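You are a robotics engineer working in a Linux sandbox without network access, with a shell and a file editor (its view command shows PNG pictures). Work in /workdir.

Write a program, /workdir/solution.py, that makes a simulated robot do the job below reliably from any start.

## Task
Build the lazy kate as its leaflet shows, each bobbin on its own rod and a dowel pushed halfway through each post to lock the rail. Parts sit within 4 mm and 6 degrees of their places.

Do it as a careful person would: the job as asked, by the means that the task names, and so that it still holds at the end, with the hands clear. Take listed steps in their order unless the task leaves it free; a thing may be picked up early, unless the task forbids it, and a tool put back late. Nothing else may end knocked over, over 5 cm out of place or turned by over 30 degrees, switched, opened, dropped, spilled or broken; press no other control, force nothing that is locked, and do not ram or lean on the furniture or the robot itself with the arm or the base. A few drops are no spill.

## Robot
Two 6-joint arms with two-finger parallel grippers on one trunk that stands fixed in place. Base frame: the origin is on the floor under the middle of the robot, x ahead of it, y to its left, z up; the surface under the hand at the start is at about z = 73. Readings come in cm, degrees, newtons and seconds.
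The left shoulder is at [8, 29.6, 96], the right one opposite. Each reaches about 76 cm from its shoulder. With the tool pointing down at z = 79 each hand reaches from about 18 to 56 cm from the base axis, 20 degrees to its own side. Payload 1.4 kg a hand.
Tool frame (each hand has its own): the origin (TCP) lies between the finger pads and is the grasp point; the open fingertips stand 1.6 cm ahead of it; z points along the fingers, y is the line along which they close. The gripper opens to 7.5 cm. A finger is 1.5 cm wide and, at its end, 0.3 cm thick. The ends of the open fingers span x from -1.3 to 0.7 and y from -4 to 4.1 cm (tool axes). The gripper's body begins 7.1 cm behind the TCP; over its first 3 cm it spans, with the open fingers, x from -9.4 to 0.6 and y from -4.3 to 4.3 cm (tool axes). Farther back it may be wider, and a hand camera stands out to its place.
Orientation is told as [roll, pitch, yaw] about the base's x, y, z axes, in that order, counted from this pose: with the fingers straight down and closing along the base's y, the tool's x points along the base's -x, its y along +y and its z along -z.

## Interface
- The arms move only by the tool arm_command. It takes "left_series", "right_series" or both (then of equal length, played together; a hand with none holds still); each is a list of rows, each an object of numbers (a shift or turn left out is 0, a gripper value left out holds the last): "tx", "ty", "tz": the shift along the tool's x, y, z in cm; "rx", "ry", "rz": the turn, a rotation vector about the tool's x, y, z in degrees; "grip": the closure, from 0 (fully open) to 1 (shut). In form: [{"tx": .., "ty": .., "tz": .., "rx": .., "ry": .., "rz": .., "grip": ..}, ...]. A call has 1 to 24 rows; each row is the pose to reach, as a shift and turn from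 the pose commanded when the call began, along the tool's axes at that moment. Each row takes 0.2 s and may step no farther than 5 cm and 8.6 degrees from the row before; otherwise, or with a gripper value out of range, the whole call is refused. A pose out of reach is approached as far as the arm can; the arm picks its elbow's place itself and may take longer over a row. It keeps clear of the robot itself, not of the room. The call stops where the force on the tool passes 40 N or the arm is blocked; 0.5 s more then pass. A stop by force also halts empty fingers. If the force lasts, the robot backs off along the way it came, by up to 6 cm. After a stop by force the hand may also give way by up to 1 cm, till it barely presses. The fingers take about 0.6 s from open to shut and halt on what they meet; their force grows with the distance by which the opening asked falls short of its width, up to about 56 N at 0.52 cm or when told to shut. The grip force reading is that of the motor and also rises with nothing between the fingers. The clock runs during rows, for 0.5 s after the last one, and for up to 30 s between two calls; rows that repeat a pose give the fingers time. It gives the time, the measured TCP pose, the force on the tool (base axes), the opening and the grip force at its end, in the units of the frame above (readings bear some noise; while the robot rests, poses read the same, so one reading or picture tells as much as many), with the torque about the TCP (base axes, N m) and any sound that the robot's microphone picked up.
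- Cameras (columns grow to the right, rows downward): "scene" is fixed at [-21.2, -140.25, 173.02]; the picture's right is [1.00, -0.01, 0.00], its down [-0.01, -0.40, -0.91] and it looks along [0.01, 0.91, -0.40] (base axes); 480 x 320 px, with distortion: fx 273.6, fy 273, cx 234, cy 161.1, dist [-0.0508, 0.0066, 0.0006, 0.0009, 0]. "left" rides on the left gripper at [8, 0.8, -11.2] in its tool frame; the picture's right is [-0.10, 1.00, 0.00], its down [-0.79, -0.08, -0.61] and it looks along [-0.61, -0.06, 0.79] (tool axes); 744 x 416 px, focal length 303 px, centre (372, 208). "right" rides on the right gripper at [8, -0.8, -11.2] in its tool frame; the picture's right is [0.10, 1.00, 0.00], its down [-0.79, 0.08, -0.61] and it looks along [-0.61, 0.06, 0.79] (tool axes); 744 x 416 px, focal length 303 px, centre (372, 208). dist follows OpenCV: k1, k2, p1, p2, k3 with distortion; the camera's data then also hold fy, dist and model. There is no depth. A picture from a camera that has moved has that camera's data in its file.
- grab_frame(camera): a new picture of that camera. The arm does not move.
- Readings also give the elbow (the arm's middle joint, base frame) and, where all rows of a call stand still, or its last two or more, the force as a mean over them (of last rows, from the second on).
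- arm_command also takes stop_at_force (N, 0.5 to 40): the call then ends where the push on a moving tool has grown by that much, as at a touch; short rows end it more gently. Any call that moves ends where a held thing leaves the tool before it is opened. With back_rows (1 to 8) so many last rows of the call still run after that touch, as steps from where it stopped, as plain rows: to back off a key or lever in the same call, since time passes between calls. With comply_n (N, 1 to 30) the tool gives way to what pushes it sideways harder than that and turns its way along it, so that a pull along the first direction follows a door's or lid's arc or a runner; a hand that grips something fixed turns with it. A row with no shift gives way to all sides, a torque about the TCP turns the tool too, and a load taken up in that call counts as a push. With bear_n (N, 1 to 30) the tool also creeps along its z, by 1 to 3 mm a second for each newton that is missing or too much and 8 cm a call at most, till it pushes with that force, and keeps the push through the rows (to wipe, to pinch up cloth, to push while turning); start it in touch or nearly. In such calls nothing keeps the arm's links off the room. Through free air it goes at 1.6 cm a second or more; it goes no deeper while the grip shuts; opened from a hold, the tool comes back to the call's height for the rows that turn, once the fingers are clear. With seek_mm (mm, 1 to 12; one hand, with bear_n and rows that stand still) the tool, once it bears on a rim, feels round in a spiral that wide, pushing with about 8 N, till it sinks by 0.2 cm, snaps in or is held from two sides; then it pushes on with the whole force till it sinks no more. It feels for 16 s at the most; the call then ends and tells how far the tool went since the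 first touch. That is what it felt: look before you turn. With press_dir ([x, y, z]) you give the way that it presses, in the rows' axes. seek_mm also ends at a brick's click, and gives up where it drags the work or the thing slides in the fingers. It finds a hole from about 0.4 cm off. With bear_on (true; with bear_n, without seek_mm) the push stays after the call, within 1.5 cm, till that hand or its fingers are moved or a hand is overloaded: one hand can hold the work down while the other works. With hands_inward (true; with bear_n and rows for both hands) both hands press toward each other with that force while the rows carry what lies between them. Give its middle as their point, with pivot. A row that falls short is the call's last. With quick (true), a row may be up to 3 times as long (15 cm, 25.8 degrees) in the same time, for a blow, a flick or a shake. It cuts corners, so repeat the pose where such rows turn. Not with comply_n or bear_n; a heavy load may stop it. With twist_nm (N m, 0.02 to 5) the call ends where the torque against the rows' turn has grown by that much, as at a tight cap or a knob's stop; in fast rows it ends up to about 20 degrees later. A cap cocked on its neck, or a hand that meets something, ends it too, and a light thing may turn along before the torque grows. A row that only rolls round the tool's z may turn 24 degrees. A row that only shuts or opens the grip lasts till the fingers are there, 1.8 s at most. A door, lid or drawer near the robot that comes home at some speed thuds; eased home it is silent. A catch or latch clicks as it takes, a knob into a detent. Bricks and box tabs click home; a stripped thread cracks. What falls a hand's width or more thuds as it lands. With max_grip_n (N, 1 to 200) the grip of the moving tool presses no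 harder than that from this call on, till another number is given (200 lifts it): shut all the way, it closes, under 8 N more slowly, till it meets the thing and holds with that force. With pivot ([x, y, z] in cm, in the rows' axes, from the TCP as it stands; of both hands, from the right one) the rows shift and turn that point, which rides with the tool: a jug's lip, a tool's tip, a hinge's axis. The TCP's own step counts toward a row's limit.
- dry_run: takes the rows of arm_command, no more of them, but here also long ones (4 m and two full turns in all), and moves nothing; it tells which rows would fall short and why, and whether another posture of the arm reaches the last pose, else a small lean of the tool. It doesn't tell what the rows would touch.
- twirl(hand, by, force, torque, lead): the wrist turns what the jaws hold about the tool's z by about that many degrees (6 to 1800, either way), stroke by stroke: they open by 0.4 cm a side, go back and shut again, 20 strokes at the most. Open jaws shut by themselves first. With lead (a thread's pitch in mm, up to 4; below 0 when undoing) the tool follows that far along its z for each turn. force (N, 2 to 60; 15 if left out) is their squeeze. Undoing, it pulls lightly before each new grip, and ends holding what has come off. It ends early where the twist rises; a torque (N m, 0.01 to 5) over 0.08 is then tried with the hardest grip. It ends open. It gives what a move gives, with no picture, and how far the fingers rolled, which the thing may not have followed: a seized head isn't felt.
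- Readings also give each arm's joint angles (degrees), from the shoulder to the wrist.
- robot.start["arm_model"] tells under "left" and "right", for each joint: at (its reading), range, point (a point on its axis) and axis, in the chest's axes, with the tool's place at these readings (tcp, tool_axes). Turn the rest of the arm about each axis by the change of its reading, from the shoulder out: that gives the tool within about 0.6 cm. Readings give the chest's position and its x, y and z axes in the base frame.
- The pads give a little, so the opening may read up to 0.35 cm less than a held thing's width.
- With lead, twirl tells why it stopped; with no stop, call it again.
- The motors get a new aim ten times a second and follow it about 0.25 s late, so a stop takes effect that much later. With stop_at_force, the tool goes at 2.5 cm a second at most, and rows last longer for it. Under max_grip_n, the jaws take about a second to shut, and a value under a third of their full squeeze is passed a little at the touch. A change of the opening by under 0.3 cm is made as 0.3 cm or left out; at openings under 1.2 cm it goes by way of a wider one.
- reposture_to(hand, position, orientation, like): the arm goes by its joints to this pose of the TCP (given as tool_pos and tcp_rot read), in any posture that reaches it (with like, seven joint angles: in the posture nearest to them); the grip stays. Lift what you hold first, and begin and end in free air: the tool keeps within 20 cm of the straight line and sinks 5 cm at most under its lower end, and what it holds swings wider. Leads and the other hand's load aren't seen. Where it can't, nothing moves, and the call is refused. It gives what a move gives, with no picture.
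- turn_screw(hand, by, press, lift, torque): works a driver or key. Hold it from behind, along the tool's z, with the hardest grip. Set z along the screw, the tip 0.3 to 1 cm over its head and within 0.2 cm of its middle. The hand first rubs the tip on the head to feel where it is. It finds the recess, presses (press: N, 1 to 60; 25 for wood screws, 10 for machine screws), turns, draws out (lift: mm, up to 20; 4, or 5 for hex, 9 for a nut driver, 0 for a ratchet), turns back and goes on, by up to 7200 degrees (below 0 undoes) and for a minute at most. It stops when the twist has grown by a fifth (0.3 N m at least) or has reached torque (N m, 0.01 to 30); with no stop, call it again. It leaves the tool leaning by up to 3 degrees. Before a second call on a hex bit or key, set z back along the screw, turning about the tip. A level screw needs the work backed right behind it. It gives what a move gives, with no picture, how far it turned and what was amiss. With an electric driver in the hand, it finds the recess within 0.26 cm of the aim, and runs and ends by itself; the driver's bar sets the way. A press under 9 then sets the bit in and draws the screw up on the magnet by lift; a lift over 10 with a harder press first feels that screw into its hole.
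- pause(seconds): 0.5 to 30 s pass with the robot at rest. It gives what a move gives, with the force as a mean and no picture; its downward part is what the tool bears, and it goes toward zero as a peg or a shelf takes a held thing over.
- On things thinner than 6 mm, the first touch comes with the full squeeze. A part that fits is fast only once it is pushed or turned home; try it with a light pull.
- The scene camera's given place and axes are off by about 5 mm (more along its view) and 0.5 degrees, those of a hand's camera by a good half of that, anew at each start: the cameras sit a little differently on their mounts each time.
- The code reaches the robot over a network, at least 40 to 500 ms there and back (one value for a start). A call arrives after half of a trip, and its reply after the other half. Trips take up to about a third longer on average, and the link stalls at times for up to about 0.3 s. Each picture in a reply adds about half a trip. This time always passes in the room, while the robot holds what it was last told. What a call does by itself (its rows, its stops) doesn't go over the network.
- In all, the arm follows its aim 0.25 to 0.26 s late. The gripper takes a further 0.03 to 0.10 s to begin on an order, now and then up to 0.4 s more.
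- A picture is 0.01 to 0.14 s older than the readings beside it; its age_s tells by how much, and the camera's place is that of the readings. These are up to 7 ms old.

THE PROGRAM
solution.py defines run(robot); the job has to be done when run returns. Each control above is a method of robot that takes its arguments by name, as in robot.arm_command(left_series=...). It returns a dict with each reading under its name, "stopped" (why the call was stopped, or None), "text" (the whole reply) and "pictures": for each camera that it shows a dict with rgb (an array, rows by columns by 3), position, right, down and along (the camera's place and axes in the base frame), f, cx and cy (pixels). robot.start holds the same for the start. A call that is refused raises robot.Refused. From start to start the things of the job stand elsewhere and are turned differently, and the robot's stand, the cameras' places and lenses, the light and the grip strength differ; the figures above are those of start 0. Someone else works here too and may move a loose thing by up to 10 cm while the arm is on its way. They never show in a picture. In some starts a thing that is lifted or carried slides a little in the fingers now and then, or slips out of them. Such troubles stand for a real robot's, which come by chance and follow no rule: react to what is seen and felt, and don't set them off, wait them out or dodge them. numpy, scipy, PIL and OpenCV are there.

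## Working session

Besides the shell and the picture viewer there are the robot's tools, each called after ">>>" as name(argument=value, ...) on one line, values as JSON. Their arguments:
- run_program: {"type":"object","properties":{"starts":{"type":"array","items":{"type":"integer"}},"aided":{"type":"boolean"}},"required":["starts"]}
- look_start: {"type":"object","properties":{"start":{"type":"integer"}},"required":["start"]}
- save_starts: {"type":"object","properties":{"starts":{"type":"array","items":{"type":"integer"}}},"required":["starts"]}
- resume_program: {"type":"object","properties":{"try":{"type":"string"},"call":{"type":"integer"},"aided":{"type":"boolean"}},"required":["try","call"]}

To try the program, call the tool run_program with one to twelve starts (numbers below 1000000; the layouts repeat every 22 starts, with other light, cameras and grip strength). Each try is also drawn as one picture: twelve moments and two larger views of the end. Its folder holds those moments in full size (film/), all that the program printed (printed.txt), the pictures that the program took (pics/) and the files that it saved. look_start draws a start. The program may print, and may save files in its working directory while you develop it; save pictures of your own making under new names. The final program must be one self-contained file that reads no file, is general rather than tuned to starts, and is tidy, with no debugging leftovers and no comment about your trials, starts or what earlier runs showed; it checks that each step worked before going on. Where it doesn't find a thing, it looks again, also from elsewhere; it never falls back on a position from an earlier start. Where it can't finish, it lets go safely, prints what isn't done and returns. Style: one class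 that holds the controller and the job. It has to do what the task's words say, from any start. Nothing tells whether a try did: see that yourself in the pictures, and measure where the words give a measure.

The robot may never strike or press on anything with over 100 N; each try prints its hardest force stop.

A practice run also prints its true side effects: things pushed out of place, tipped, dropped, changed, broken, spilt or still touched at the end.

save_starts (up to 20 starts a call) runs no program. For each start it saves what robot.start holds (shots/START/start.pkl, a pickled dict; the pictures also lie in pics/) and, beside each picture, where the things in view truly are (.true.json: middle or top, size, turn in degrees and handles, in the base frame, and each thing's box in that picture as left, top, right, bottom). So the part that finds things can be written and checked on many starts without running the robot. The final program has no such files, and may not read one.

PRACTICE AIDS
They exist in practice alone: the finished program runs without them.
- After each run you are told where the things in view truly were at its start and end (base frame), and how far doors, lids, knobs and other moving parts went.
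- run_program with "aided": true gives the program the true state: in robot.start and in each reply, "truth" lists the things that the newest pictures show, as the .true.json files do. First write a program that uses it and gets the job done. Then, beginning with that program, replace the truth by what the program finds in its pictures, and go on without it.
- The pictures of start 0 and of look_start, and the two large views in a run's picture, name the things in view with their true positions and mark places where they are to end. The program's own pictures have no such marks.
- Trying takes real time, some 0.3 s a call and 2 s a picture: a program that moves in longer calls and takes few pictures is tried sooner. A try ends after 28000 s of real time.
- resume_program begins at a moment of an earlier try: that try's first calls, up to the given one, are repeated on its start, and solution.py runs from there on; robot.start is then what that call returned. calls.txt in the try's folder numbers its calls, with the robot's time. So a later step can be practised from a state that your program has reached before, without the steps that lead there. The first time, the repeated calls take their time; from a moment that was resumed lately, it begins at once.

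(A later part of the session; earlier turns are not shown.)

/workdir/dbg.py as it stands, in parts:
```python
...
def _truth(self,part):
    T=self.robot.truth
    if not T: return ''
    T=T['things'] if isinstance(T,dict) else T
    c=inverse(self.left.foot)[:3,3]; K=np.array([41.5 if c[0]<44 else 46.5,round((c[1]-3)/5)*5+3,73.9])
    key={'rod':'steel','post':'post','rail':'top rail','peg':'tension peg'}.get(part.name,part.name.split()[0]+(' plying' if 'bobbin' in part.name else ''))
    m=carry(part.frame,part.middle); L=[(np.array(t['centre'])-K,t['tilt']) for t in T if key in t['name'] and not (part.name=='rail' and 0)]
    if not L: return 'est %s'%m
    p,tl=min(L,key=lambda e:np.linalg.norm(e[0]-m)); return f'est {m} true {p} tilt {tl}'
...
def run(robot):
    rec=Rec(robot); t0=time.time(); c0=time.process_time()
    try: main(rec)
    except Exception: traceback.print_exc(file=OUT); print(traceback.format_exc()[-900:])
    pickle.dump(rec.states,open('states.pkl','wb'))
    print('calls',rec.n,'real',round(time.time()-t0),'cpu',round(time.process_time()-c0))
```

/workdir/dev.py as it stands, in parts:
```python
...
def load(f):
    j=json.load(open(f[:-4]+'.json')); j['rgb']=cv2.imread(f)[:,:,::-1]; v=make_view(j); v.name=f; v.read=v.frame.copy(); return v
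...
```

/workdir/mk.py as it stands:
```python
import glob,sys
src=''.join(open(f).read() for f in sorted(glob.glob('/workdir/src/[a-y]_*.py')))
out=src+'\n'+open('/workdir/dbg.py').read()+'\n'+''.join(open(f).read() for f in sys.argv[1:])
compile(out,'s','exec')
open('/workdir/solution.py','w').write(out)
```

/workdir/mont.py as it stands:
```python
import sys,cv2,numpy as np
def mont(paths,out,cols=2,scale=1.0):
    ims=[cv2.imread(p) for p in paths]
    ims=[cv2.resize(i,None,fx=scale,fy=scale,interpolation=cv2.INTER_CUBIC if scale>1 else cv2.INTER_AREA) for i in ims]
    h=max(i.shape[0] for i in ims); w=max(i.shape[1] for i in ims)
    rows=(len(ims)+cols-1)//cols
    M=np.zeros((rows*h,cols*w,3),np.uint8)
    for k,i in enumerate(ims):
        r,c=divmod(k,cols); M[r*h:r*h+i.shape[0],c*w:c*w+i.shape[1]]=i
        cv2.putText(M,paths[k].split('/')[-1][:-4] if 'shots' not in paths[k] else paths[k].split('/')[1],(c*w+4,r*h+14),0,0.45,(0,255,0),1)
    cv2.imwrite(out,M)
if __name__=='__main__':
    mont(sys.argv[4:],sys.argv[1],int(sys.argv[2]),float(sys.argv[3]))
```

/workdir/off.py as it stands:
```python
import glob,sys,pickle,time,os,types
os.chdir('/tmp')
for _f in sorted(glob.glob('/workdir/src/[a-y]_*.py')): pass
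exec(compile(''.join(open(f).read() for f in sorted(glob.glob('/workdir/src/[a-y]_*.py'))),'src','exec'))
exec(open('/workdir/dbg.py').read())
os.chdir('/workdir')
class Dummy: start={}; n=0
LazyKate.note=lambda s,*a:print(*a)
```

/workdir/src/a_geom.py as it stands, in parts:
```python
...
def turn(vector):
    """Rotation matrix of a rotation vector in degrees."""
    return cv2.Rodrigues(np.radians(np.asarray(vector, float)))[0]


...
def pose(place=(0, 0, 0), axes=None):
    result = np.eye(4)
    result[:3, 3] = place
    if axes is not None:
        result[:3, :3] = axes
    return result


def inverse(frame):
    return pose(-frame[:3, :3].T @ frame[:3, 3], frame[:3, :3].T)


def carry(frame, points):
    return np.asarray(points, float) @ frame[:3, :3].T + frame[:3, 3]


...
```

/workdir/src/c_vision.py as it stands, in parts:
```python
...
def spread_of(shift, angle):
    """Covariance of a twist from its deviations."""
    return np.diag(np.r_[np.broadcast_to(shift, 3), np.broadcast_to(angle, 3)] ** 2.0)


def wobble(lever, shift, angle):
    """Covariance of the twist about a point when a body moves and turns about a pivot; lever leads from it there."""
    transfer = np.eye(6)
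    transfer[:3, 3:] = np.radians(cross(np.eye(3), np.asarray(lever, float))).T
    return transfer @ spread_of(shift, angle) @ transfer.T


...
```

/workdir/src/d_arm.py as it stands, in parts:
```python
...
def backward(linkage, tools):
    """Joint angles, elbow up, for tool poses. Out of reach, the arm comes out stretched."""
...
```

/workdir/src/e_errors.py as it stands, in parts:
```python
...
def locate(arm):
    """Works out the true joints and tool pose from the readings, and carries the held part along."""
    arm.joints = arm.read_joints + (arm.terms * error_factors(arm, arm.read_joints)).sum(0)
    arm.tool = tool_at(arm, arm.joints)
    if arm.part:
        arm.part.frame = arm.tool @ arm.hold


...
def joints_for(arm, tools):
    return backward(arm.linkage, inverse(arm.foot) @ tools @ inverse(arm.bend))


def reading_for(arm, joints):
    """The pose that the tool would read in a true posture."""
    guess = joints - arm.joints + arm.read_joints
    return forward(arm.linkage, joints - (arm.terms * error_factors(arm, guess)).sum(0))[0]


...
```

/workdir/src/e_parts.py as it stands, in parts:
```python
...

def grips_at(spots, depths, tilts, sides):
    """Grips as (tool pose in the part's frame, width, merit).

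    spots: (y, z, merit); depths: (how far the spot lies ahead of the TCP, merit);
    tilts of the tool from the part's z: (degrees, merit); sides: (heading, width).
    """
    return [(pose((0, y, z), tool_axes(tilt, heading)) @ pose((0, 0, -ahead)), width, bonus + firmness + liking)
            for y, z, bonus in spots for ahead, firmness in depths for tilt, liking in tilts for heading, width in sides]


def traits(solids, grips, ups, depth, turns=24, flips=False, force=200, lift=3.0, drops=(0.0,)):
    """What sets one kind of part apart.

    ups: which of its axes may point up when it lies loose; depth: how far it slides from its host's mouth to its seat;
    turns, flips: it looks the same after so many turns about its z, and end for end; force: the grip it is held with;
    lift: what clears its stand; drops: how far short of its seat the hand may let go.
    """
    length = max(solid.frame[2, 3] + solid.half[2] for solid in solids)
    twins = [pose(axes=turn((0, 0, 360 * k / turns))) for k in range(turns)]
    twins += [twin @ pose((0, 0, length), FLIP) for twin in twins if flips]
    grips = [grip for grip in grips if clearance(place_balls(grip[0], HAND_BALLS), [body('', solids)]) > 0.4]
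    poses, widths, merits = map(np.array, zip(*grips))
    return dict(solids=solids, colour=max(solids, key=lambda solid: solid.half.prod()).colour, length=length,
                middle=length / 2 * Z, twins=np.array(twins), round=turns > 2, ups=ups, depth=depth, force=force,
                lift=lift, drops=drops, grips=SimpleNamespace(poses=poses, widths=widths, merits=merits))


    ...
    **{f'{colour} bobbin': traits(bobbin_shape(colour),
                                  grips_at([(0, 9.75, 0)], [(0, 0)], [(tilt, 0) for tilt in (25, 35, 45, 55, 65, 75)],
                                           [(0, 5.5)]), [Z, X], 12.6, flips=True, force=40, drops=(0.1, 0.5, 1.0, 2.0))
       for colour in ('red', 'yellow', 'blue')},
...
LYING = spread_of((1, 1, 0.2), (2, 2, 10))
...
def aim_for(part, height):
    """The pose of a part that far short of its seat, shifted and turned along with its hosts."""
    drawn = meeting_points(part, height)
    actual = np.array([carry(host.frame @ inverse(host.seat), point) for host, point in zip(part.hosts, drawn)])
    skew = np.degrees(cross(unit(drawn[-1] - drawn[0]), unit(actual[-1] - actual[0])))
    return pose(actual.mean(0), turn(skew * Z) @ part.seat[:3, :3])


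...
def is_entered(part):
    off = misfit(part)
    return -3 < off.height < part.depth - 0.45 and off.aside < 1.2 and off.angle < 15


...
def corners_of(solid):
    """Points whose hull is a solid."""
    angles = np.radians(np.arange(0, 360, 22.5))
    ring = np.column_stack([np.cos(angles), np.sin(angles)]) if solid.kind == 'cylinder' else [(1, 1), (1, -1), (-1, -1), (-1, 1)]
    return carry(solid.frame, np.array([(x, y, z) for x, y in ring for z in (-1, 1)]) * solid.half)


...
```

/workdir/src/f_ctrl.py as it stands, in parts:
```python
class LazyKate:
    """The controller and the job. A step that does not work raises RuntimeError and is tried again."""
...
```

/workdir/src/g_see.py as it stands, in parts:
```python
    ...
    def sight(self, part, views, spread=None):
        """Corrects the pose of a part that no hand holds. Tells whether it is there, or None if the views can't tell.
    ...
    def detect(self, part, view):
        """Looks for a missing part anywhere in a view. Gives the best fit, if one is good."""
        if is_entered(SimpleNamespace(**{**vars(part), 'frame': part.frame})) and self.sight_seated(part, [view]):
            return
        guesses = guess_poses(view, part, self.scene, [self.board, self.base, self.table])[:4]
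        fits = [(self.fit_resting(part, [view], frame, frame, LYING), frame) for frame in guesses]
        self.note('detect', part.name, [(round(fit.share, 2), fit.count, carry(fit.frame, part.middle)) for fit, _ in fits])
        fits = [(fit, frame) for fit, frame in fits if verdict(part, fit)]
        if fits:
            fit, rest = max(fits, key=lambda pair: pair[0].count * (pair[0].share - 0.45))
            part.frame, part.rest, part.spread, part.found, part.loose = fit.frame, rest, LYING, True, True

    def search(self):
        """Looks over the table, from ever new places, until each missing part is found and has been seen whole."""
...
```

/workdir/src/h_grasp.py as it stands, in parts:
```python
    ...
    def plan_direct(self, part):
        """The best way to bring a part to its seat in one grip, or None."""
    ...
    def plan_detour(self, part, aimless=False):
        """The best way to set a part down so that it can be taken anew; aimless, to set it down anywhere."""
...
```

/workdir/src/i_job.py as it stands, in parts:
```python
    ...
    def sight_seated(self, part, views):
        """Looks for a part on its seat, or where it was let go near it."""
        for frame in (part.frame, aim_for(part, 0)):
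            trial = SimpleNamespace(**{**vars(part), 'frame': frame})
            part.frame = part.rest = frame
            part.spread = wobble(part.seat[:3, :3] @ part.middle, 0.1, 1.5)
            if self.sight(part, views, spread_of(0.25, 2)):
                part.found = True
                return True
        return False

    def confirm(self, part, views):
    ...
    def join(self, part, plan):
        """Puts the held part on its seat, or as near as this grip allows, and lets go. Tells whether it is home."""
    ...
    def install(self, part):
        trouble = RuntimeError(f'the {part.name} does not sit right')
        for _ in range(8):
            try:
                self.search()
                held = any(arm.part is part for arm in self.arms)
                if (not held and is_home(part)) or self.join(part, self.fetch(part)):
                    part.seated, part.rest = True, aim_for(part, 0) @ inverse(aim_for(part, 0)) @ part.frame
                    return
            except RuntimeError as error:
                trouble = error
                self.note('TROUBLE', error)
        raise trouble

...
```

```bash
cd /workdir && cp -r src /tmp/src_ctx3 && python - <<'E'
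import re
def sub(f,a,b,n=1):
    s=open(f).read(); assert s.count(a)>=1,(f,a); open(f,'w').write(s.replace(a,b) if n==0 else s.replace(a,b,n))
sub('src/g_see.py',"if is_entered(SimpleNamespace(**{**vars(part), 'frame': part.frame})) and self.sight_seated(part, [view]):","if is_entered(part) and self.sight_seated(part, [view]):")
sub('src/i_job.py',"""        for frame in (part.frame, aim_for(part, 0)):
            trial = SimpleNamespace(**{**vars(part), 'frame': frame})
            part.frame = part.rest = frame
            part.spread = wobble(part.seat[:3, :3] @ part.middle, 0.1, 1.5)
            if self.sight(part, views, spread_of(0.25, 2)):
                part.found = True
                return True
        return False
""","""        last = part.frame
        for frame in (last, aim_for(part, 0)):
            part.frame = part.rest = frame
            part.spread = wobble(part.seat[:3, :3] @ part.middle, 0.1, 1.5)
            if self.sight(part, views, spread_of(0.25, 2)):
                part.found = True
                return True
        part.frame = last
        return False
""")
sub('src/i_job.py',"""                    part.seated, part.rest = True, aim_for(part, 0) @ inverse(aim_for(part, 0)) @ part.frame
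""","""                    part.seated, part.rest = True, part.frame
""")
# corners_of is needed by traits
s=open('src/e_parts.py').read()
m=re.search(r'def corners_of\(solid\):.*?\n\n\n',s,re.S); blk=m.group(0); s=s.replace(blk,'')
s=s.replace("def grips_at(",blk+"def grips_at(",1)
s=s.replace("length = max(solid.frame[2, 3] + solid.half[2] for solid in solids)","length = max(corners_of(solid)[:, 2].max() for solid in solids)")
open('src/e_parts.py','w').write(s)
E
cat > offlib.py <<'E'
exec(open('/workdir/off.py').read())
import json
def layout(s):
    st=pickle.load(open(f'/workdir/shots/{s}/start.pkl','rb'))
    r=Dummy(); r.start=st
    k=LazyKate(r)
    T=json.load(open(f'/workdir/shots/{s}/pics/000_scene.true.json'))['things']
    for c in ('left','right'): T+=json.load(open(f'/workdir/shots/{s}/pics/000_{c}.true.json'))['things']
    g=[t for t in T if 'dowel' in t['name']]; K=np.array((g[0]['centre'][0]+12.5,max(t['centre'][1] for t in g)+24,73.9))
    for a in k.arms: a.foot=pose(-K); locate(a)
    k.unknown=[]; k.K=K
    for p in k.parts:
        if not p.loose: continue
        key={'rail':'top rail','peg':'tension peg'}.get(p.name,p.name.split()[0]+' plying')
        t=next((t for t in T if key in t['name']),None)
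        if t is None: print('no truth',p.name); p.found=True; continue
        c=np.array(t['centre'])-K
        if p.name=='rail': R=turn((0,0,t['yaw']+90))
        elif t['tilt']: R=turn((0,0,t['yaw']+90))@turn((0,90,0))
        else: R=np.eye(3)
        p.frame=p.rest=pose(c,R)@pose(-p.middle); p.found=True; p.spread=LYING
    return k
def put(arm,tool):
    arm.read_joints=joints_for(arm,tool); arm.read=reading_for(arm,joints_for(arm,tool)); arm.read_joints=backward(arm.linkage,arm.read); locate(arm)
def tdesc(tool):
    z=tool[:3,2]; return 'tilt %.0f head %.0f'%(np.degrees(np.arccos(-z[2])),np.degrees(np.arctan2(z[1],z[0])))
E
cat > t7.py <<'E'
exec(open('/workdir/offlib.py').read())
for s in map(int,sys.argv[1:]):
    k=layout(s); out=[]
    for p in k.parts:
        t0=time.process_time(); msg=''
        for it in range(4):
            pl=k.plan_direct(p)
            if pl is None:
                try: pl=k.plan_detour(p)
                except RuntimeError as e: msg+=' FAIL '+str(e); break
                msg+=f' DETOUR({pl.arm.side[0]} {pl.score:.1f} to {carry(pl.stop,p.middle)} z{pl.stop[:3,2]})'; p.frame=pl.stop; continue
            seat=aim_for(p,pl.drop)@pl.twin
            msg+=f' {pl.arm.side[0]} {pl.score:.1f} d{pl.drop} [{tdesc(p.frame@pl.grip)} > {tdesc(seat@pl.grip)}]'
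            if pl.drop and p.name=='dowel': p.frame=seat; continue
            break
        p.frame=aim_for(p,0); out.append(f'  {p.name}:{msg} ({time.process_time()-t0:.1f}s)')
    print('==',s,k.K); print('\n'.join(out))
E
python t7.py 0 2
```

```text
== 0 [46.5  8.  73.9]
  post: l 9.6 d0.0 [tilt 40 head 0 > tilt 40 head 0] (0.0s)
  post: l 9.9 d0.0 [tilt 30 head 0 > tilt 30 head 0] (0.0s)
  rod: l 10.3 d0.0 [tilt 50 head 0 > tilt 50 head -30] (0.1s)
  rod: l 10.4 d0.0 [tilt 40 head 15 > tilt 40 head -30] (0.1s)
  rod: l 9.8 d0.0 [tilt 50 head 15 > tilt 50 head 15] (0.1s)
  washer: l 6.9 d5 [tilt 25 head 0 > tilt 25 head -75] (0.2s)
  washer: l 7.1 d3 [tilt 45 head 60 > tilt 45 head -15] (0.3s)
  washer: l 6.5 d5 [tilt 15 head 30 > tilt 15 head -75] (0.2s)
  yellow bobbin: r 9.6 d0.1 [tilt 45 head 0 > tilt 45 head 60] (0.1s)
  blue bobbin: r 9.2 d1.0 [tilt 45 head 15 > tilt 45 head 75] (0.1s)
  red bobbin: r 9.1 d1.0 [tilt 55 head 15 > tilt 55 head 60] (0.1s)
  rail: l 8.1 d0.0 [tilt 30 head -90 > tilt 30 head -90] (0.1s)
  dowel: r 8.6 d2.0 [tilt 15 head 0 > tilt 21 head 44] r 8.6 d0.0 [tilt 35 head -0 > tilt 35 head -0] (0.3s)
  dowel: r 8.3 d2.0 [tilt 15 head 0 > tilt 47 head 69] l 9.0 d0.0 [tilt 35 head 0 > tilt 35 head -0] (0.3s)
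  peg: r 7.9 d0.0 [tilt 50 head 0 > tilt 50 head 15] (0.1s)
  guide: r 9.3 d0.0 [tilt 50 head 0 > tilt 50 head 0] (0.1s)
no truth peg
== 2 [41.5 -2.  73.9]
  post: l 9.1 d0.0 [tilt 50 head 0 > tilt 50 head 0] (0.1s)
  post: l 9.9 d0.0 [tilt 30 head 0 > tilt 30 head 0] (0.0s)
  rod: l 10.3 d0.0 [tilt 50 head -15 > tilt 50 head -45] (0.1s)
  rod: l 10.4 d0.0 [tilt 40 head 0 > tilt 40 head -45] (0.1s)
  rod: l 9.6 d0.0 [tilt 50 head 0 > tilt 50 head 15] (0.1s)
  washer: r 6.0 d6 [tilt 25 head 60 > tilt 25 head 90] (0.3s)
  washer: r 7.5 d3 [tilt 45 head 75 > tilt 45 head 15] (0.3s)
  washer: l 6.9 d5 [tilt 15 head 15 > tilt 15 head -75] (0.2s)
  yellow bobbin: r 8.7 d0.1 [tilt 15 head 81 > tilt 75 head 15] (0.1s)
  blue bobbin: r 9.4 d0.1 [tilt 25 head 45 > tilt 25 head 60] (0.1s)
  red bobbin: r 9.9 d0.1 [tilt 35 head -15 > tilt 35 head 60] (0.1s)
  rail: l 8.6 d0.0 [tilt 30 head -75 > tilt 30 head -90] (0.1s)
  dowel: r 8.1 d2.0 [tilt 0 head 0 > tilt 30 head 90] r 8.8 d0.0 [tilt 35 head 0 > tilt 35 head -0] (0.3s)
  dowel: r 8.2 d2.0 [tilt 0 head 0 > tilt 30 head 90] l 8.7 d0.0 [tilt 35 head 0 > tilt 35 head -0] (0.3s)
  peg: r 7.1 d0.0 [tilt 50 head -75 > tilt 50 head 15] (0.1s)
  guide: r 9.2 d0.0 [tilt 50 head 0 > tilt 50 head 0] (0.1s)
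```

```bash
cd /workdir && (python t7.py $(seq 1 10) > /tmp/a.txt & python t7.py $(seq 11 21) > /tmp/b.txt; wait); cat /tmp/a.txt /tmp/b.txt | grep -E '==|DETOUR|FAIL|bobbin|rail|peg|no truth' | cut -c1-190
```

```text
== 1 [46.5  3.  73.9]
  yellow bobbin: r 9.7 d0.1 [tilt 45 head 0 > tilt 45 head 60] (0.1s)
  blue bobbin: r 9.3 d0.1 [tilt 35 head 30 > tilt 35 head 75] (0.1s)
  red bobbin: r 8.6 d0.5 [tilt 45 head -75 > tilt 45 head 45] (0.1s)
  rail: l 7.8 d0.0 [tilt 30 head -101 > tilt 30 head -90] (0.1s)
  peg: r 7.4 d0.0 [tilt 50 head 45 > tilt 50 head 15] (0.1s)
no truth peg
== 2 [41.5 -2.  73.9]
  yellow bobbin: r 8.7 d0.1 [tilt 15 head 81 > tilt 75 head 15] (0.1s)
  blue bobbin: r 9.4 d0.1 [tilt 25 head 45 > tilt 25 head 60] (0.1s)
  red bobbin: r 9.9 d0.1 [tilt 35 head -15 > tilt 35 head 60] (0.1s)
  rail: l 8.6 d0.0 [tilt 30 head -75 > tilt 30 head -90] (0.1s)
  peg: r 7.1 d0.0 [tilt 50 head -75 > tilt 50 head 15] (0.1s)
== 3 [46.5  8.  73.9]
  yellow bobbin: r 9.7 d0.1 [tilt 45 head 15 > tilt 45 head 60] (0.1s)
  blue bobbin: r 9.0 d1.0 [tilt 45 head 0 > tilt 45 head 75] (0.1s)
  red bobbin: r 9.1 d1.0 [tilt 55 head 15 > tilt 55 head 60] (0.1s)
  rail: l 8.1 d0.0 [tilt 30 head -90 > tilt 30 head -90] (0.0s)
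  peg: l 8.3 d0.0 [tilt 50 head -75 > tilt 50 head 15] (0.1s)
== 4 [41.5  8.  73.9]
  yellow bobbin: r 9.9 d0.1 [tilt 45 head 0 > tilt 45 head 60] (0.1s)
  blue bobbin: r 9.7 d0.1 [tilt 35 head 15 > tilt 35 head 75] (0.1s)
  red bobbin: r 9.3 d0.1 [tilt 45 head 0 > tilt 45 head 60] (0.1s)
  rail: l 6.7 d0.0 [tilt 0 head 0 > tilt 0 head 0] (0.0s)
  peg: r 7.9 d0.0 [tilt 50 head 15 > tilt 50 head 15] (0.1s)
== 5 [46.5 -2.  73.9]
  yellow bobbin: r 10.0 d0.1 [tilt 35 head -15 > tilt 35 head 45] (0.1s)
  blue bobbin: r 9.1 d0.1 [tilt 35 head 45 > tilt 35 head 75] (0.1s)
  red bobbin: FAIL no hand can get at the red bobbin (0.6s)
  rail: r 7.9 d0.0 [tilt 30 head 80 > tilt 30 head 90] (0.0s)
  peg: r 8.4 d0.0 [tilt 50 head 0 > tilt 50 head 15] (0.1s)
== 6 [41.5 -2.  73.9]
  yellow bobbin: r 9.7 d0.1 [tilt 25 head -45 > tilt 25 head 30] (0.1s)
  blue bobbin: r 9.6 d0.1 [tilt 35 head 15 > tilt 35 head 75] (0.2s)
  red bobbin: r 9.9 d0.1 [tilt 35 head -15 > tilt 35 head 60] (0.1s)
  rail: l 8.7 d0.0 [tilt 30 head -90 > tilt 30 head -90] (0.1s)
  peg: r 8.2 d0.0 [tilt 50 head -15 > tilt 50 head 15] (0.1s)
== 7 [46.5  3.  73.9]
  yellow bobbin: l 9.6 d0.1 [tilt 75 head -75 > tilt 75 head -15] (0.1s)
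  blue bobbin: r 9.3 d0.1 [tilt 35 head 15 > tilt 35 head 75] (0.1s)
  red bobbin: r 9.2 d0.5 [tilt 45 head -15 > tilt 45 head 45] (0.1s)
  rail: l 8.1 d0.0 [tilt 30 head -90 > tilt 30 head -90] (0.1s)
  peg: r 7.4 d0.0 [tilt 50 head -15 > tilt 50 head 15] (0.1s)
== 8 [46.5 -7.  73.9]
  yellow bobbin: r 9.7 d0.1 [tilt 35 head 45 > tilt 35 head 30] (0.1s)
  blue bobbin: r 9.1 d0.1 [tilt 35 head 0 > tilt 35 head 75] (0.1s)
  red bobbin: FAIL no hand can get at the red bobbin (0.5s)
  rail: r 8.1 d0.0 [tilt 30 head 77 > tilt 30 head 90] (0.0s)
  peg: r 8.1 d0.0 [tilt 50 head 30 > tilt 50 head 15] (0.1s)
== 9 [41.5  3.  73.9]
  yellow bobbin: r 10.0 d0.1 [tilt 35 head 0 > tilt 35 head 45] (0.1s)
  blue bobbin: l 9.1 d2.0 [tilt 55 head -75 > tilt 55 head -45] (0.1s)
  red bobbin: r 9.9 d0.1 [tilt 45 head 0 > tilt 45 head 60] (0.1s)
  rail: r 8.7 d0.0 [tilt 30 head 90 > tilt 30 head 90] (0.1s)
  peg: l 8.1 d0.0 [tilt 50 head -45 > tilt 50 head 15] (0.1s)
== 10 [46.5 -2.  73.9]
  yellow bobbin: l 9.5 d0.1 [tilt 45 head -45 > tilt 45 head -15] (0.1s)
  blue bobbin: r 9.4 d0.1 [tilt 35 head 0 > tilt 35 head 75] (0.1s)
  red bobbin: r 9.3 d0.1 [tilt 45 head -60 > tilt 45 head 60] (0.1s)
  rail: r 7.9 d0.0 [tilt 30 head 110 > tilt 30 head 90] (0.1s)
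  peg: r 8.1 d0.0 [tilt 50 head 0 > tilt 50 head 15] (0.1s)
== 11 [46.5  8.  73.9]
  yellow bobbin: l 9.7 d0.1 [tilt 35 head 0 > tilt 35 head -30] (0.1s)
  blue bobbin: r 9.1 d1.0 [tilt 45 head 15 > tilt 45 head 75] (0.1s)
  red bobbin: r 9.1 d1.0 [tilt 55 head 15 > tilt 55 head 60] (0.1s)
  rail: DETOUR(r 10.3 to [  0.  -36.    0.6] z[0. 0. 1.]) r 3.6 d0.0 [tilt 30 head 90 > tilt 30 head 90] (0.2s)
  peg: l 8.3 d0.0 [tilt 50 head -45 > tilt 50 head 15] (0.1s)
== 12 [46.5 13.  73.9]
  yellow bobbin: l 10.0 d0.1 [tilt 45 head -45 > tilt 45 head -15] (0.1s)
  blue bobbin: l 9.6 d0.1 [tilt 45 head -60 > tilt 45 head -60] (0.1s)
  red bobbin: r 8.3 d2.0 [tilt 65 head 0 > tilt 65 head 60] (0.1s)
  rail: l 8.0 d0.0 [tilt 0 head 0 > tilt 0 head 0] (0.1s)
  peg: l 8.4 d0.0 [tilt 50 head -45 > tilt 50 head 15] (0.1s)
== 13 [46.5  3.  73.9]
  yellow bobbin: r 9.2 d0.1 [tilt 15 head 78 > tilt 75 head 15] (0.1s)
  blue bobbin: r 9.3 d0.1 [tilt 35 head 0 > tilt 35 head 75] (0.1s)
  red bobbin: r 9.3 d0.5 [tilt 45 head 0 > tilt 45 head 45] (0.1s)
  rail: l 8.1 d0.0 [tilt 30 head -90 > tilt 30 head -90] (0.0s)
  peg: l 8.2 d0.0 [tilt 50 head -60 > tilt 50 head 15] (0.1s)
== 14 [41.5 -7.  73.9]
  yellow bobbin: r 10.1 d0.1 [tilt 25 head 0 > tilt 25 head 30] (0.1s)
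  blue bobbin: r 9.2 d0.1 [tilt 25 head -90 > tilt 25 head 60] (0.1s)
  red bobbin: r 9.9 d0.1 [tilt 35 head -30 > tilt 35 head 60] (0.1s)
  rail: r 8.5 d0.0 [tilt 30 head 90 > tilt 30 head 90] (0.1s)
  peg: r 7.6 d0.0 [tilt 50 head -75 > tilt 50 head 15] (0.1s)
== 15 [46.5 -2.  73.9]
  yellow bobbin: r 10.0 d0.1 [tilt 35 head 15 > tilt 35 head 45] (0.1s)
  blue bobbin: r 9.4 d0.1 [tilt 35 head 0 > tilt 35 head 75] (0.1s)
  red bobbin: r 9.8 d0.1 [tilt 45 head 0 > tilt 45 head 60] (0.1s)
  rail: r 7.9 d0.0 [tilt 30 head 89 > tilt 30 head 90] (0.0s)
  peg: r 7.5 d0.0 [tilt 50 head -75 > tilt 50 head 15] (0.1s)
== 16 [46.5 -2.  73.9]
  yellow bobbin: r 10.0 d0.1 [tilt 35 head 0 > tilt 35 head 45] (0.1s)
  blue bobbin: r 7.2 d0.1 [tilt 25 head -90 > tilt 65 head 0] (0.1s)
  red bobbin: r 9.1 d0.1 [tilt 45 head -75 > tilt 45 head 60] (0.1s)
  rail: r 8.1 d0.0 [tilt 30 head 90 > tilt 30 head 90] (0.1s)
  peg: r 7.7 d0.0 [tilt 60 head 15 > tilt 60 head 30] (0.1s)
== 17 [41.5  8.  73.9]
  yellow bobbin: r 9.9 d0.1 [tilt 45 head 15 > tilt 45 head 60] (0.1s)
  blue bobbin: r 9.7 d0.1 [tilt 35 head 0 > tilt 35 head 75] (0.1s)
  red bobbin: r 9.3 d0.1 [tilt 45 head 0 > tilt 45 head 60] (0.1s)
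  rail: l 8.3 d0.0 [tilt 30 head -111 > tilt 30 head -90] (0.1s)
  peg: r 6.8 d0.0 [tilt 30 head -102 > tilt 60 head 30] (0.1s)
== 18 [46.5  3.  73.9]
  yellow bobbin: r 9.7 d0.1 [tilt 45 head 15 > tilt 45 head 60] (0.1s)
  blue bobbin: FAIL no hand can get at the blue bobbin (0.5s)
  red bobbin: r 9.3 d0.5 [tilt 45 head 0 > tilt 45 head 45] (0.1s)
  rail: l 8.1 d0.0 [tilt 30 head -90 > tilt 30 head -90] (0.0s)
  peg: r 7.6 d0.0 [tilt 50 head -60 > tilt 50 head 15] (0.1s)
== 19 [46.5 -2.  73.9]
  yellow bobbin: r 9.4 d0.1 [tilt 35 head 0 > tilt 35 head 45] (0.1s)
  blue bobbin: r 9.0 d1.0 [tilt 45 head 0 > tilt 45 head 75] (0.1s)
  red bobbin: r 9.8 d0.1 [tilt 45 head 0 > tilt 45 head 60] (0.1s)
  rail: r 8.1 d0.0 [tilt 30 head 90 > tilt 30 head 90] (0.1s)
  peg: r 8.2 d0.0 [tilt 50 head -15 > tilt 50 head 15] (0.1s)
no truth peg
== 20 [46.5  8.  73.9]
  yellow bobbin: r 9.8 d0.1 [tilt 45 head 0 > tilt 45 head 60] (0.1s)
  blue bobbin: r 9.1 d1.0 [tilt 45 head 15 > tilt 45 head 75] (0.1s)
  red bobbin: l 9.0 d0.1 [tilt 35 head -60 > tilt 35 head -75] (0.1s)
  rail: l 4.2 d0.0 [tilt 0 head 0 > tilt 0 head 0] (0.0s)
  peg: l 8.0 d0.0 [tilt 50 head -60 > tilt 50 head 15] (0.1s)
== 21 [46.5  3.  73.9]
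  yellow bobbin: r 9.8 d0.1 [tilt 45 head 0 > tilt 45 head 60] (0.1s)
  blue bobbin: r 9.4 d0.1 [tilt 35 head 15 > tilt 35 head 75] (0.1s)
  red bobbin: r 9.2 d0.5 [tilt 45 head -15 > tilt 45 head 45] (0.1s)
  rail: l 8.2 d0.0 [tilt 30 head -76 > tilt 30 head -90] (0.1s)
  peg: l 8.2 d0.0 [tilt 50 head -75 > tilt 50 head 15] (0.1s)
```

```bash
cd /workdir && python - <<'E'
import json,subprocess
args=[]
for s in (2,5,8,13,16,18,17):
  for c in ('scene','right'):
    t=json.load(open(f'shots/{s}/pics/000_{c}.true.json'))
    for x in t['things']:
        if x['tilt']==90 and 'box' in x:
            b=x['box']; print(s,c,x)
            cx,cy=(b[0]+b[2])//2,(b[1]+b[3])//2
            if c=='right': args.append(f'shots/{s}/pics/000_{c}.png')
subprocess.run(['python','mont.py','v/m.png','2','0.8']+args)
E
python - <<'E'
exec(open('/workdir/offlib.py').read())
k=layout(0); print(k.right.linkage)
E
```

```text
2 scene {'name': 'yellow plying bobbin', 'centre': [34.4, -53.9, 75.7], 'size': [5.6, 5.3, 10.0], 'yaw': 171.0, 'tilt': 90, 'foot_top_z': [72.2, 79.1], 'box': [395, 208, 411, 221]}
2 right {'name': 'yellow plying bobbin', 'centre': [34.4, -53.9, 75.7], 'size': [5.6, 5.3, 10.0], 'yaw': 171.0, 'tilt': 90, 'foot_top_z': [72.2, 79.1], 'box': [194, 77, 307, 155]}
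5 scene {'name': 'red plying bobbin', 'centre': [48.6, -53.1, 75.7], 'size': [5.6, 5.3, 10.0], 'yaw': 174.0, 'tilt': 90, 'foot_top_z': [72.2, 79.1], 'box': [387, 221, 405, 235]}
5 right {'name': 'red plying bobbin', 'centre': [48.6, -53.1, 75.7], 'size': [5.6, 5.3, 10.0], 'yaw': 174.0, 'tilt': 90, 'foot_top_z': [72.2, 79.1], 'box': [0, 124, 45, 173]}
8 scene {'name': 'red plying bobbin', 'centre': [55.2, -58.8, 75.7], 'size': [5.6, 5.3, 10.0], 'yaw': 5.0, 'tilt': 90, 'foot_top_z': [72.2, 79.1], 'box': [386, 230, 408, 248]}
8 right {'name': 'red plying bobbin', 'centre': [55.2, -58.8, 75.7], 'size': [5.6, 5.3, 10.0], 'yaw': 5.0, 'tilt': 90, 'foot_top_z': [72.2, 79.1], 'box': [3, 190, 107, 227]}
13 scene {'name': 'yellow plying bobbin', 'centre': [34.1, -47.5, 75.7], 'size': [5.6, 5.3, 10.0], 'yaw': -12.0, 'tilt': 90, 'foot_top_z': [72.2, 79.1], 'box': [354, 244, 368, 265]}
13 right {'name': 'yellow plying bobbin', 'centre': [34.1, -47.5, 75.7], 'size': [5.6, 5.3, 10.0], 'yaw': -12.0, 'tilt': 90, 'foot_top_z': [72.2, 79.1], 'box': [0, 88, 21, 137]}
16 scene {'name': 'blue plying bobbin', 'centre': [46.8, -54.0, 75.7], 'size': [5.6, 5.3, 10.0], 'yaw': 0.0, 'tilt': 90, 'foot_top_z': [71.9, 79.5], 'box': [395, 218, 415, 232]}
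16 right {'name': 'blue plying bobbin', 'centre': [46.8, -54.0, 75.7], 'size': [5.6, 5.3, 10.0], 'yaw': 0.0, 'tilt': 90, 'foot_top_z': [71.9, 79.5], 'box': [247, 186, 326, 229]}
18 scene {'name': 'blue plying bobbin', 'centre': [52.8, -48.7, 75.7], 'size': [5.6, 5.3, 10.0], 'yaw': 165.0, 'tilt': 90, 'foot_top_z': [71.9, 79.5], 'box': [396, 207, 411, 220]}
18 right {'name': 'blue plying bobbin', 'centre': [52.8, -48.7, 75.7], 'size': [5.6, 5.3, 10.0], 'yaw': 165.0, 'tilt': 90, 'foot_top_z': [71.9, 79.5], 'box': [294, 200, 344, 243]}
17 scene {'name': 'black tension peg', 'centre': [33.0, -50.5, 74.1], 'size': [2.2, 2.2, 4.7], 'yaw': -12.0, 'tilt': 90, 'foot_top_z': [72.7, 75.5], 'box': [391, 233, 397, 239]}
namespace(foot=array([  5.98, -30.  ,  91.9 ]), links=array([[  2.  ,   0.01,   4.09],
       [  0.  ,  -0.  ,  26.4 ],
       [ 24.49,  -0.  ,   6.  ],
       [ -0.  ,   0.  ,  -7.4 ],
       [ -4.4 ,  -0.  , -16.63]]), limits=array([[-148.,  173.],
       [ -88.,  118.],
       [ -88.,   85.],
       [-178.,   -2.],
       [ -88.,   88.],
       [-118.,  118.]]))
```

View /workdir/v/m.png

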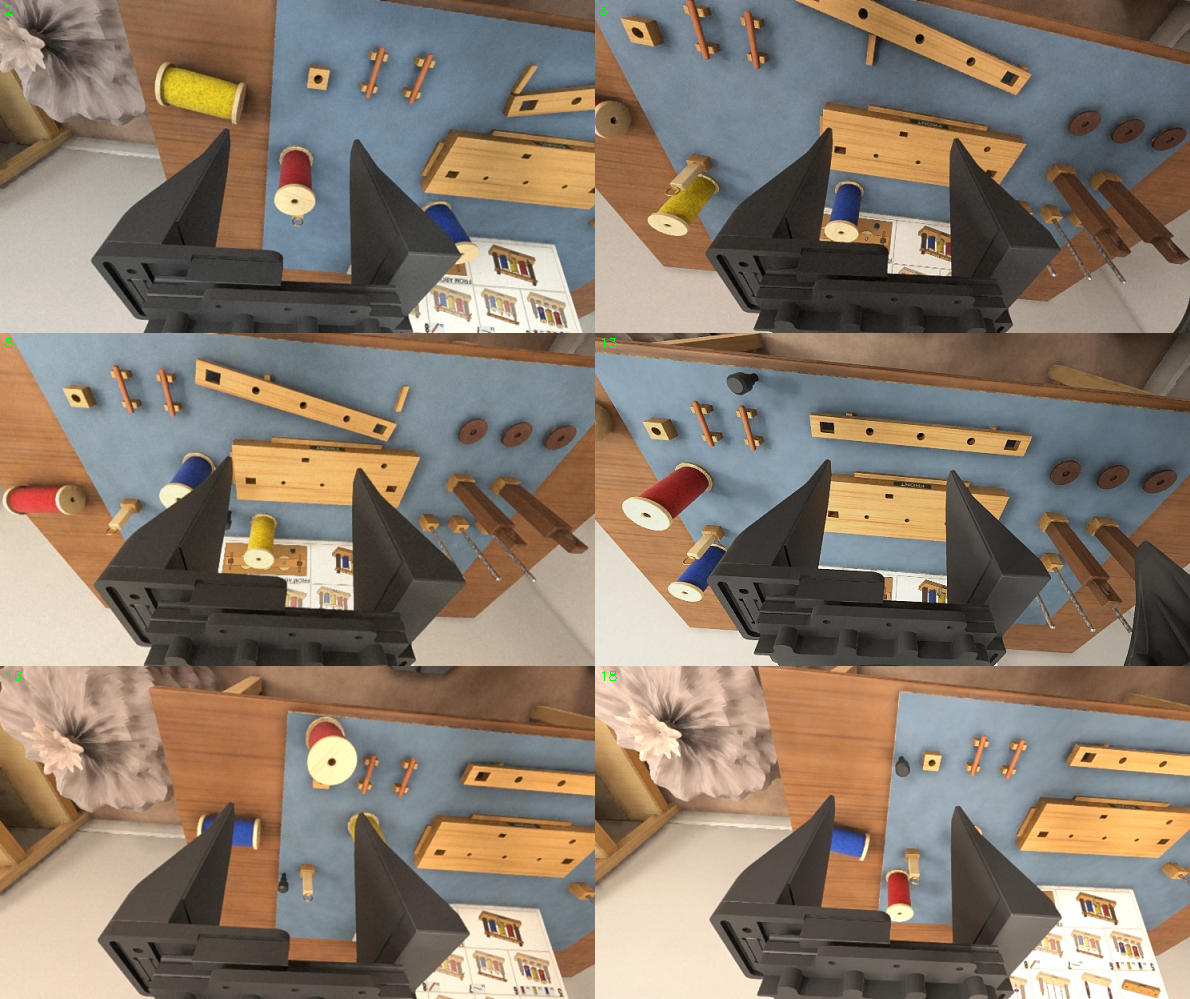

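```bash
cd /workdir && python - <<'E'
def sub(f,a,b,n=1):
    s=open(f).read(); assert s.count(a)>=1,(f,a); open(f,'w').write(s.replace(a,b,n))
sub('src/e_parts.py',"""                                  grips_at([(0, 9.75, 0)], [(0, 0)], [(tilt, 0) for tilt in (25, 35, 45, 55, 65, 75)],
                                           [(0, 5.5)]), [Z, X], 12.6,""","""                                  grips_at([(0, 9.75, 0)], [(0, 0), (0.9, -1.5)], [(tilt, 0) for tilt in range(25, 86, 10)],
                                           [(0, 5.5)])
                                  + grips_at([(0, 5, -2)], [(0, 0)], [(tilt, 0) for tilt in (90, 105, 120, 135)], [(0, 4.8)]),
                                  [Z, X], 12.6,""")
E
python t7.py 5 8 18 16 2 13 | grep -E '==|bobbin'; python mk.py
```

```text
== 5 [46.5 -2.  73.9]
  yellow bobbin: r 10.0 d0.1 [tilt 35 head -15 > tilt 35 head 45] (0.2s)
  blue bobbin: r 9.1 d0.1 [tilt 35 head 45 > tilt 35 head 75] (0.2s)
  red bobbin: r 6.4 d2.0 [tilt 21 head -52 > tilt 75 head 30] (0.2s)
== 8 [46.5 -7.  73.9]
  yellow bobbin: r 9.7 d0.1 [tilt 35 head 45 > tilt 35 head 30] (0.2s)
  blue bobbin: r 9.1 d0.1 [tilt 35 head 0 > tilt 35 head 75] (0.2s)
  red bobbin: DETOUR(r 12.2 to [  0.   -36.     2.79] z[-0.5  -0.87  0.  ]) r 8.6 d0.1 [tilt 45 head 60 > tilt 45 head 60] (1.3s)
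== 18 [46.5  3.  73.9]
  yellow bobbin: r 9.7 d0.1 [tilt 45 head 15 > tilt 45 head 60] (0.1s)
  blue bobbin: r 6.6 d0.1 [tilt 21 head 31 > tilt 75 head -0] (0.1s)
  red bobbin: r 9.3 d0.5 [tilt 45 head 0 > tilt 45 head 45] (0.1s)
== 16 [46.5 -2.  73.9]
  yellow bobbin: r 10.0 d0.1 [tilt 35 head 0 > tilt 35 head 45] (0.2s)
  blue bobbin: r 7.2 d0.1 [tilt 25 head -90 > tilt 65 head 0] (0.1s)
  red bobbin: r 9.1 d0.1 [tilt 45 head -75 > tilt 45 head 60] (0.2s)
== 2 [41.5 -2.  73.9]
  yellow bobbin: r 8.7 d0.1 [tilt 15 head 81 > tilt 75 head 15] (0.2s)
  blue bobbin: r 9.4 d0.1 [tilt 25 head 45 > tilt 25 head 60] (0.2s)
  red bobbin: r 9.9 d0.1 [tilt 35 head -15 > tilt 35 head 60] (0.2s)
== 13 [46.5  3.  73.9]
  yellow bobbin: r 9.2 d0.1 [tilt 15 head 78 > tilt 75 head 15] (0.2s)
  blue bobbin: r 9.3 d0.1 [tilt 35 head 0 > tilt 35 head 75] (0.2s)
  red bobbin: r 9.3 d0.5 [tilt 45 head 0 > tilt 45 head 45] (0.2s)
```

>>> run_program(starts=[0], aided=true)

```text
start 0: the program ran to its end; ended at 498 s after 304 calls; force stops 0; side effects: none; picture: runs/019_start0/film.png
truly, at the start (base frame, cm): steel bobbin rod middle [56.5, 45.0, 81.4], turned -90.0 degrees; leather brake washer middle [36.5, 46.0, 74.9], turned -90.0 degrees; red plying bobbin middle [66.3, -20.8, 78.9], turned -77.0 degrees; steel bobbin rod middle [56.5, 38.5, 81.4], turned -90.0 degrees; leather brake washer middle [36.5, 38.5, 74.9], turned -90.0 degrees; yellow plying bobbin middle [59.4, -11.7, 78.9], turned 57.0 degrees; steel bobbin rod middle [56.5, 32.0, 81.4], turned -90.0 degrees; leather brake washer middle [36.5, 31.0, 74.9], turned -90.0 degrees; blue plying bobbin middle [50.0, -17.8, 78.9], turned 162.0 degrees; end post middle [46.5, 43.0, 82.3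], turned -90.0 degrees; locking dowel middle [34.0, -16.0, 75.4], turned -90.0 degrees; end post middle [46.5, 34.0, 82.3], turned -90.0 degrees; locking dowel middle [34.0, -22.0, 75.4], turned -90.0 degrees; top rail middle [32.5, 8.0, 75.3], turned -90.0 degrees; wooden yarn guide middle [56.5, -29.0, 78.3], turned -90.0 degrees; black tension peg middle [44.3, -31.5, 76.2], turned 7.0 degrees
truly, at the end (base frame, cm): leather brake washer middle [36.5, 46.0, 74.9], turned -90.0 degrees; red plying bobbin middle [66.3, -20.8, 78.9], turned -77.0 degrees; steel bobbin rod middle [56.5, 38.5, 81.4], turned -90.0 degrees; leather brake washer middle [36.5, 38.5, 74.9], turned -90.0 degrees; yellow plying bobbin middle [59.4, -11.7, 78.9], turned 57.0 degrees; steel bobbin rod middle [56.5, 32.0, 81.4], turned -90.0 degrees; leather brake washer middle [36.5, 31.0, 74.9], turned -90.0 degrees; blue plying bobbin middle [50.0, -17.8, 78.9], turned 162.0 degrees; end post middle [46.5, 43.0, 82.3], turned -90.0 degrees; end post middle [46.5, 34.0, 82.3], turned -90.0 degrees; top rail middle [32.5, 8.0, 75.3], turned -90.0 degrees; wooden yarn guide middle [56.5, -29.0, 78.3], turned -90.0 degrees; black tension peg middle [44.3, -31.5, 76.2], turned 7.0 degrees; lazy kate base middle [46.5, 8.0, 75.1], turned -90.0 degrees; blue work board middle [55.5, 8.0, 74.9], turned -90.0 degrees; lazy kate leaflet middle [74.6, 8.0, 87.2], turned -90.0 degrees
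Traceback (most recent call last):
  File "solution.py", line 1880, in run
    try: main(rec)
         ~~~~^^^^^
  File "solution.py", line 1877, in main
    def main(robot): LazyKate(robot).build()
                     ~~~~~~~~~~~~~~~~~~~~~^^
  File "solution.py", line 1825, in build
    self.install(part)
    ~~~~~~~~~~~~^^^^^^
  File "solution.py", line 1792, in install
    self.search()
    ~~~~~~~~~~~^^
  File "solution.py", line 1505, in search
    raise RuntimeError(f'the {self.missing[0].name} was not found')
                              ~~~~~~~~~~~~^^^
IndexError: list index out of range

calls 304 real 300 cpu 91
```

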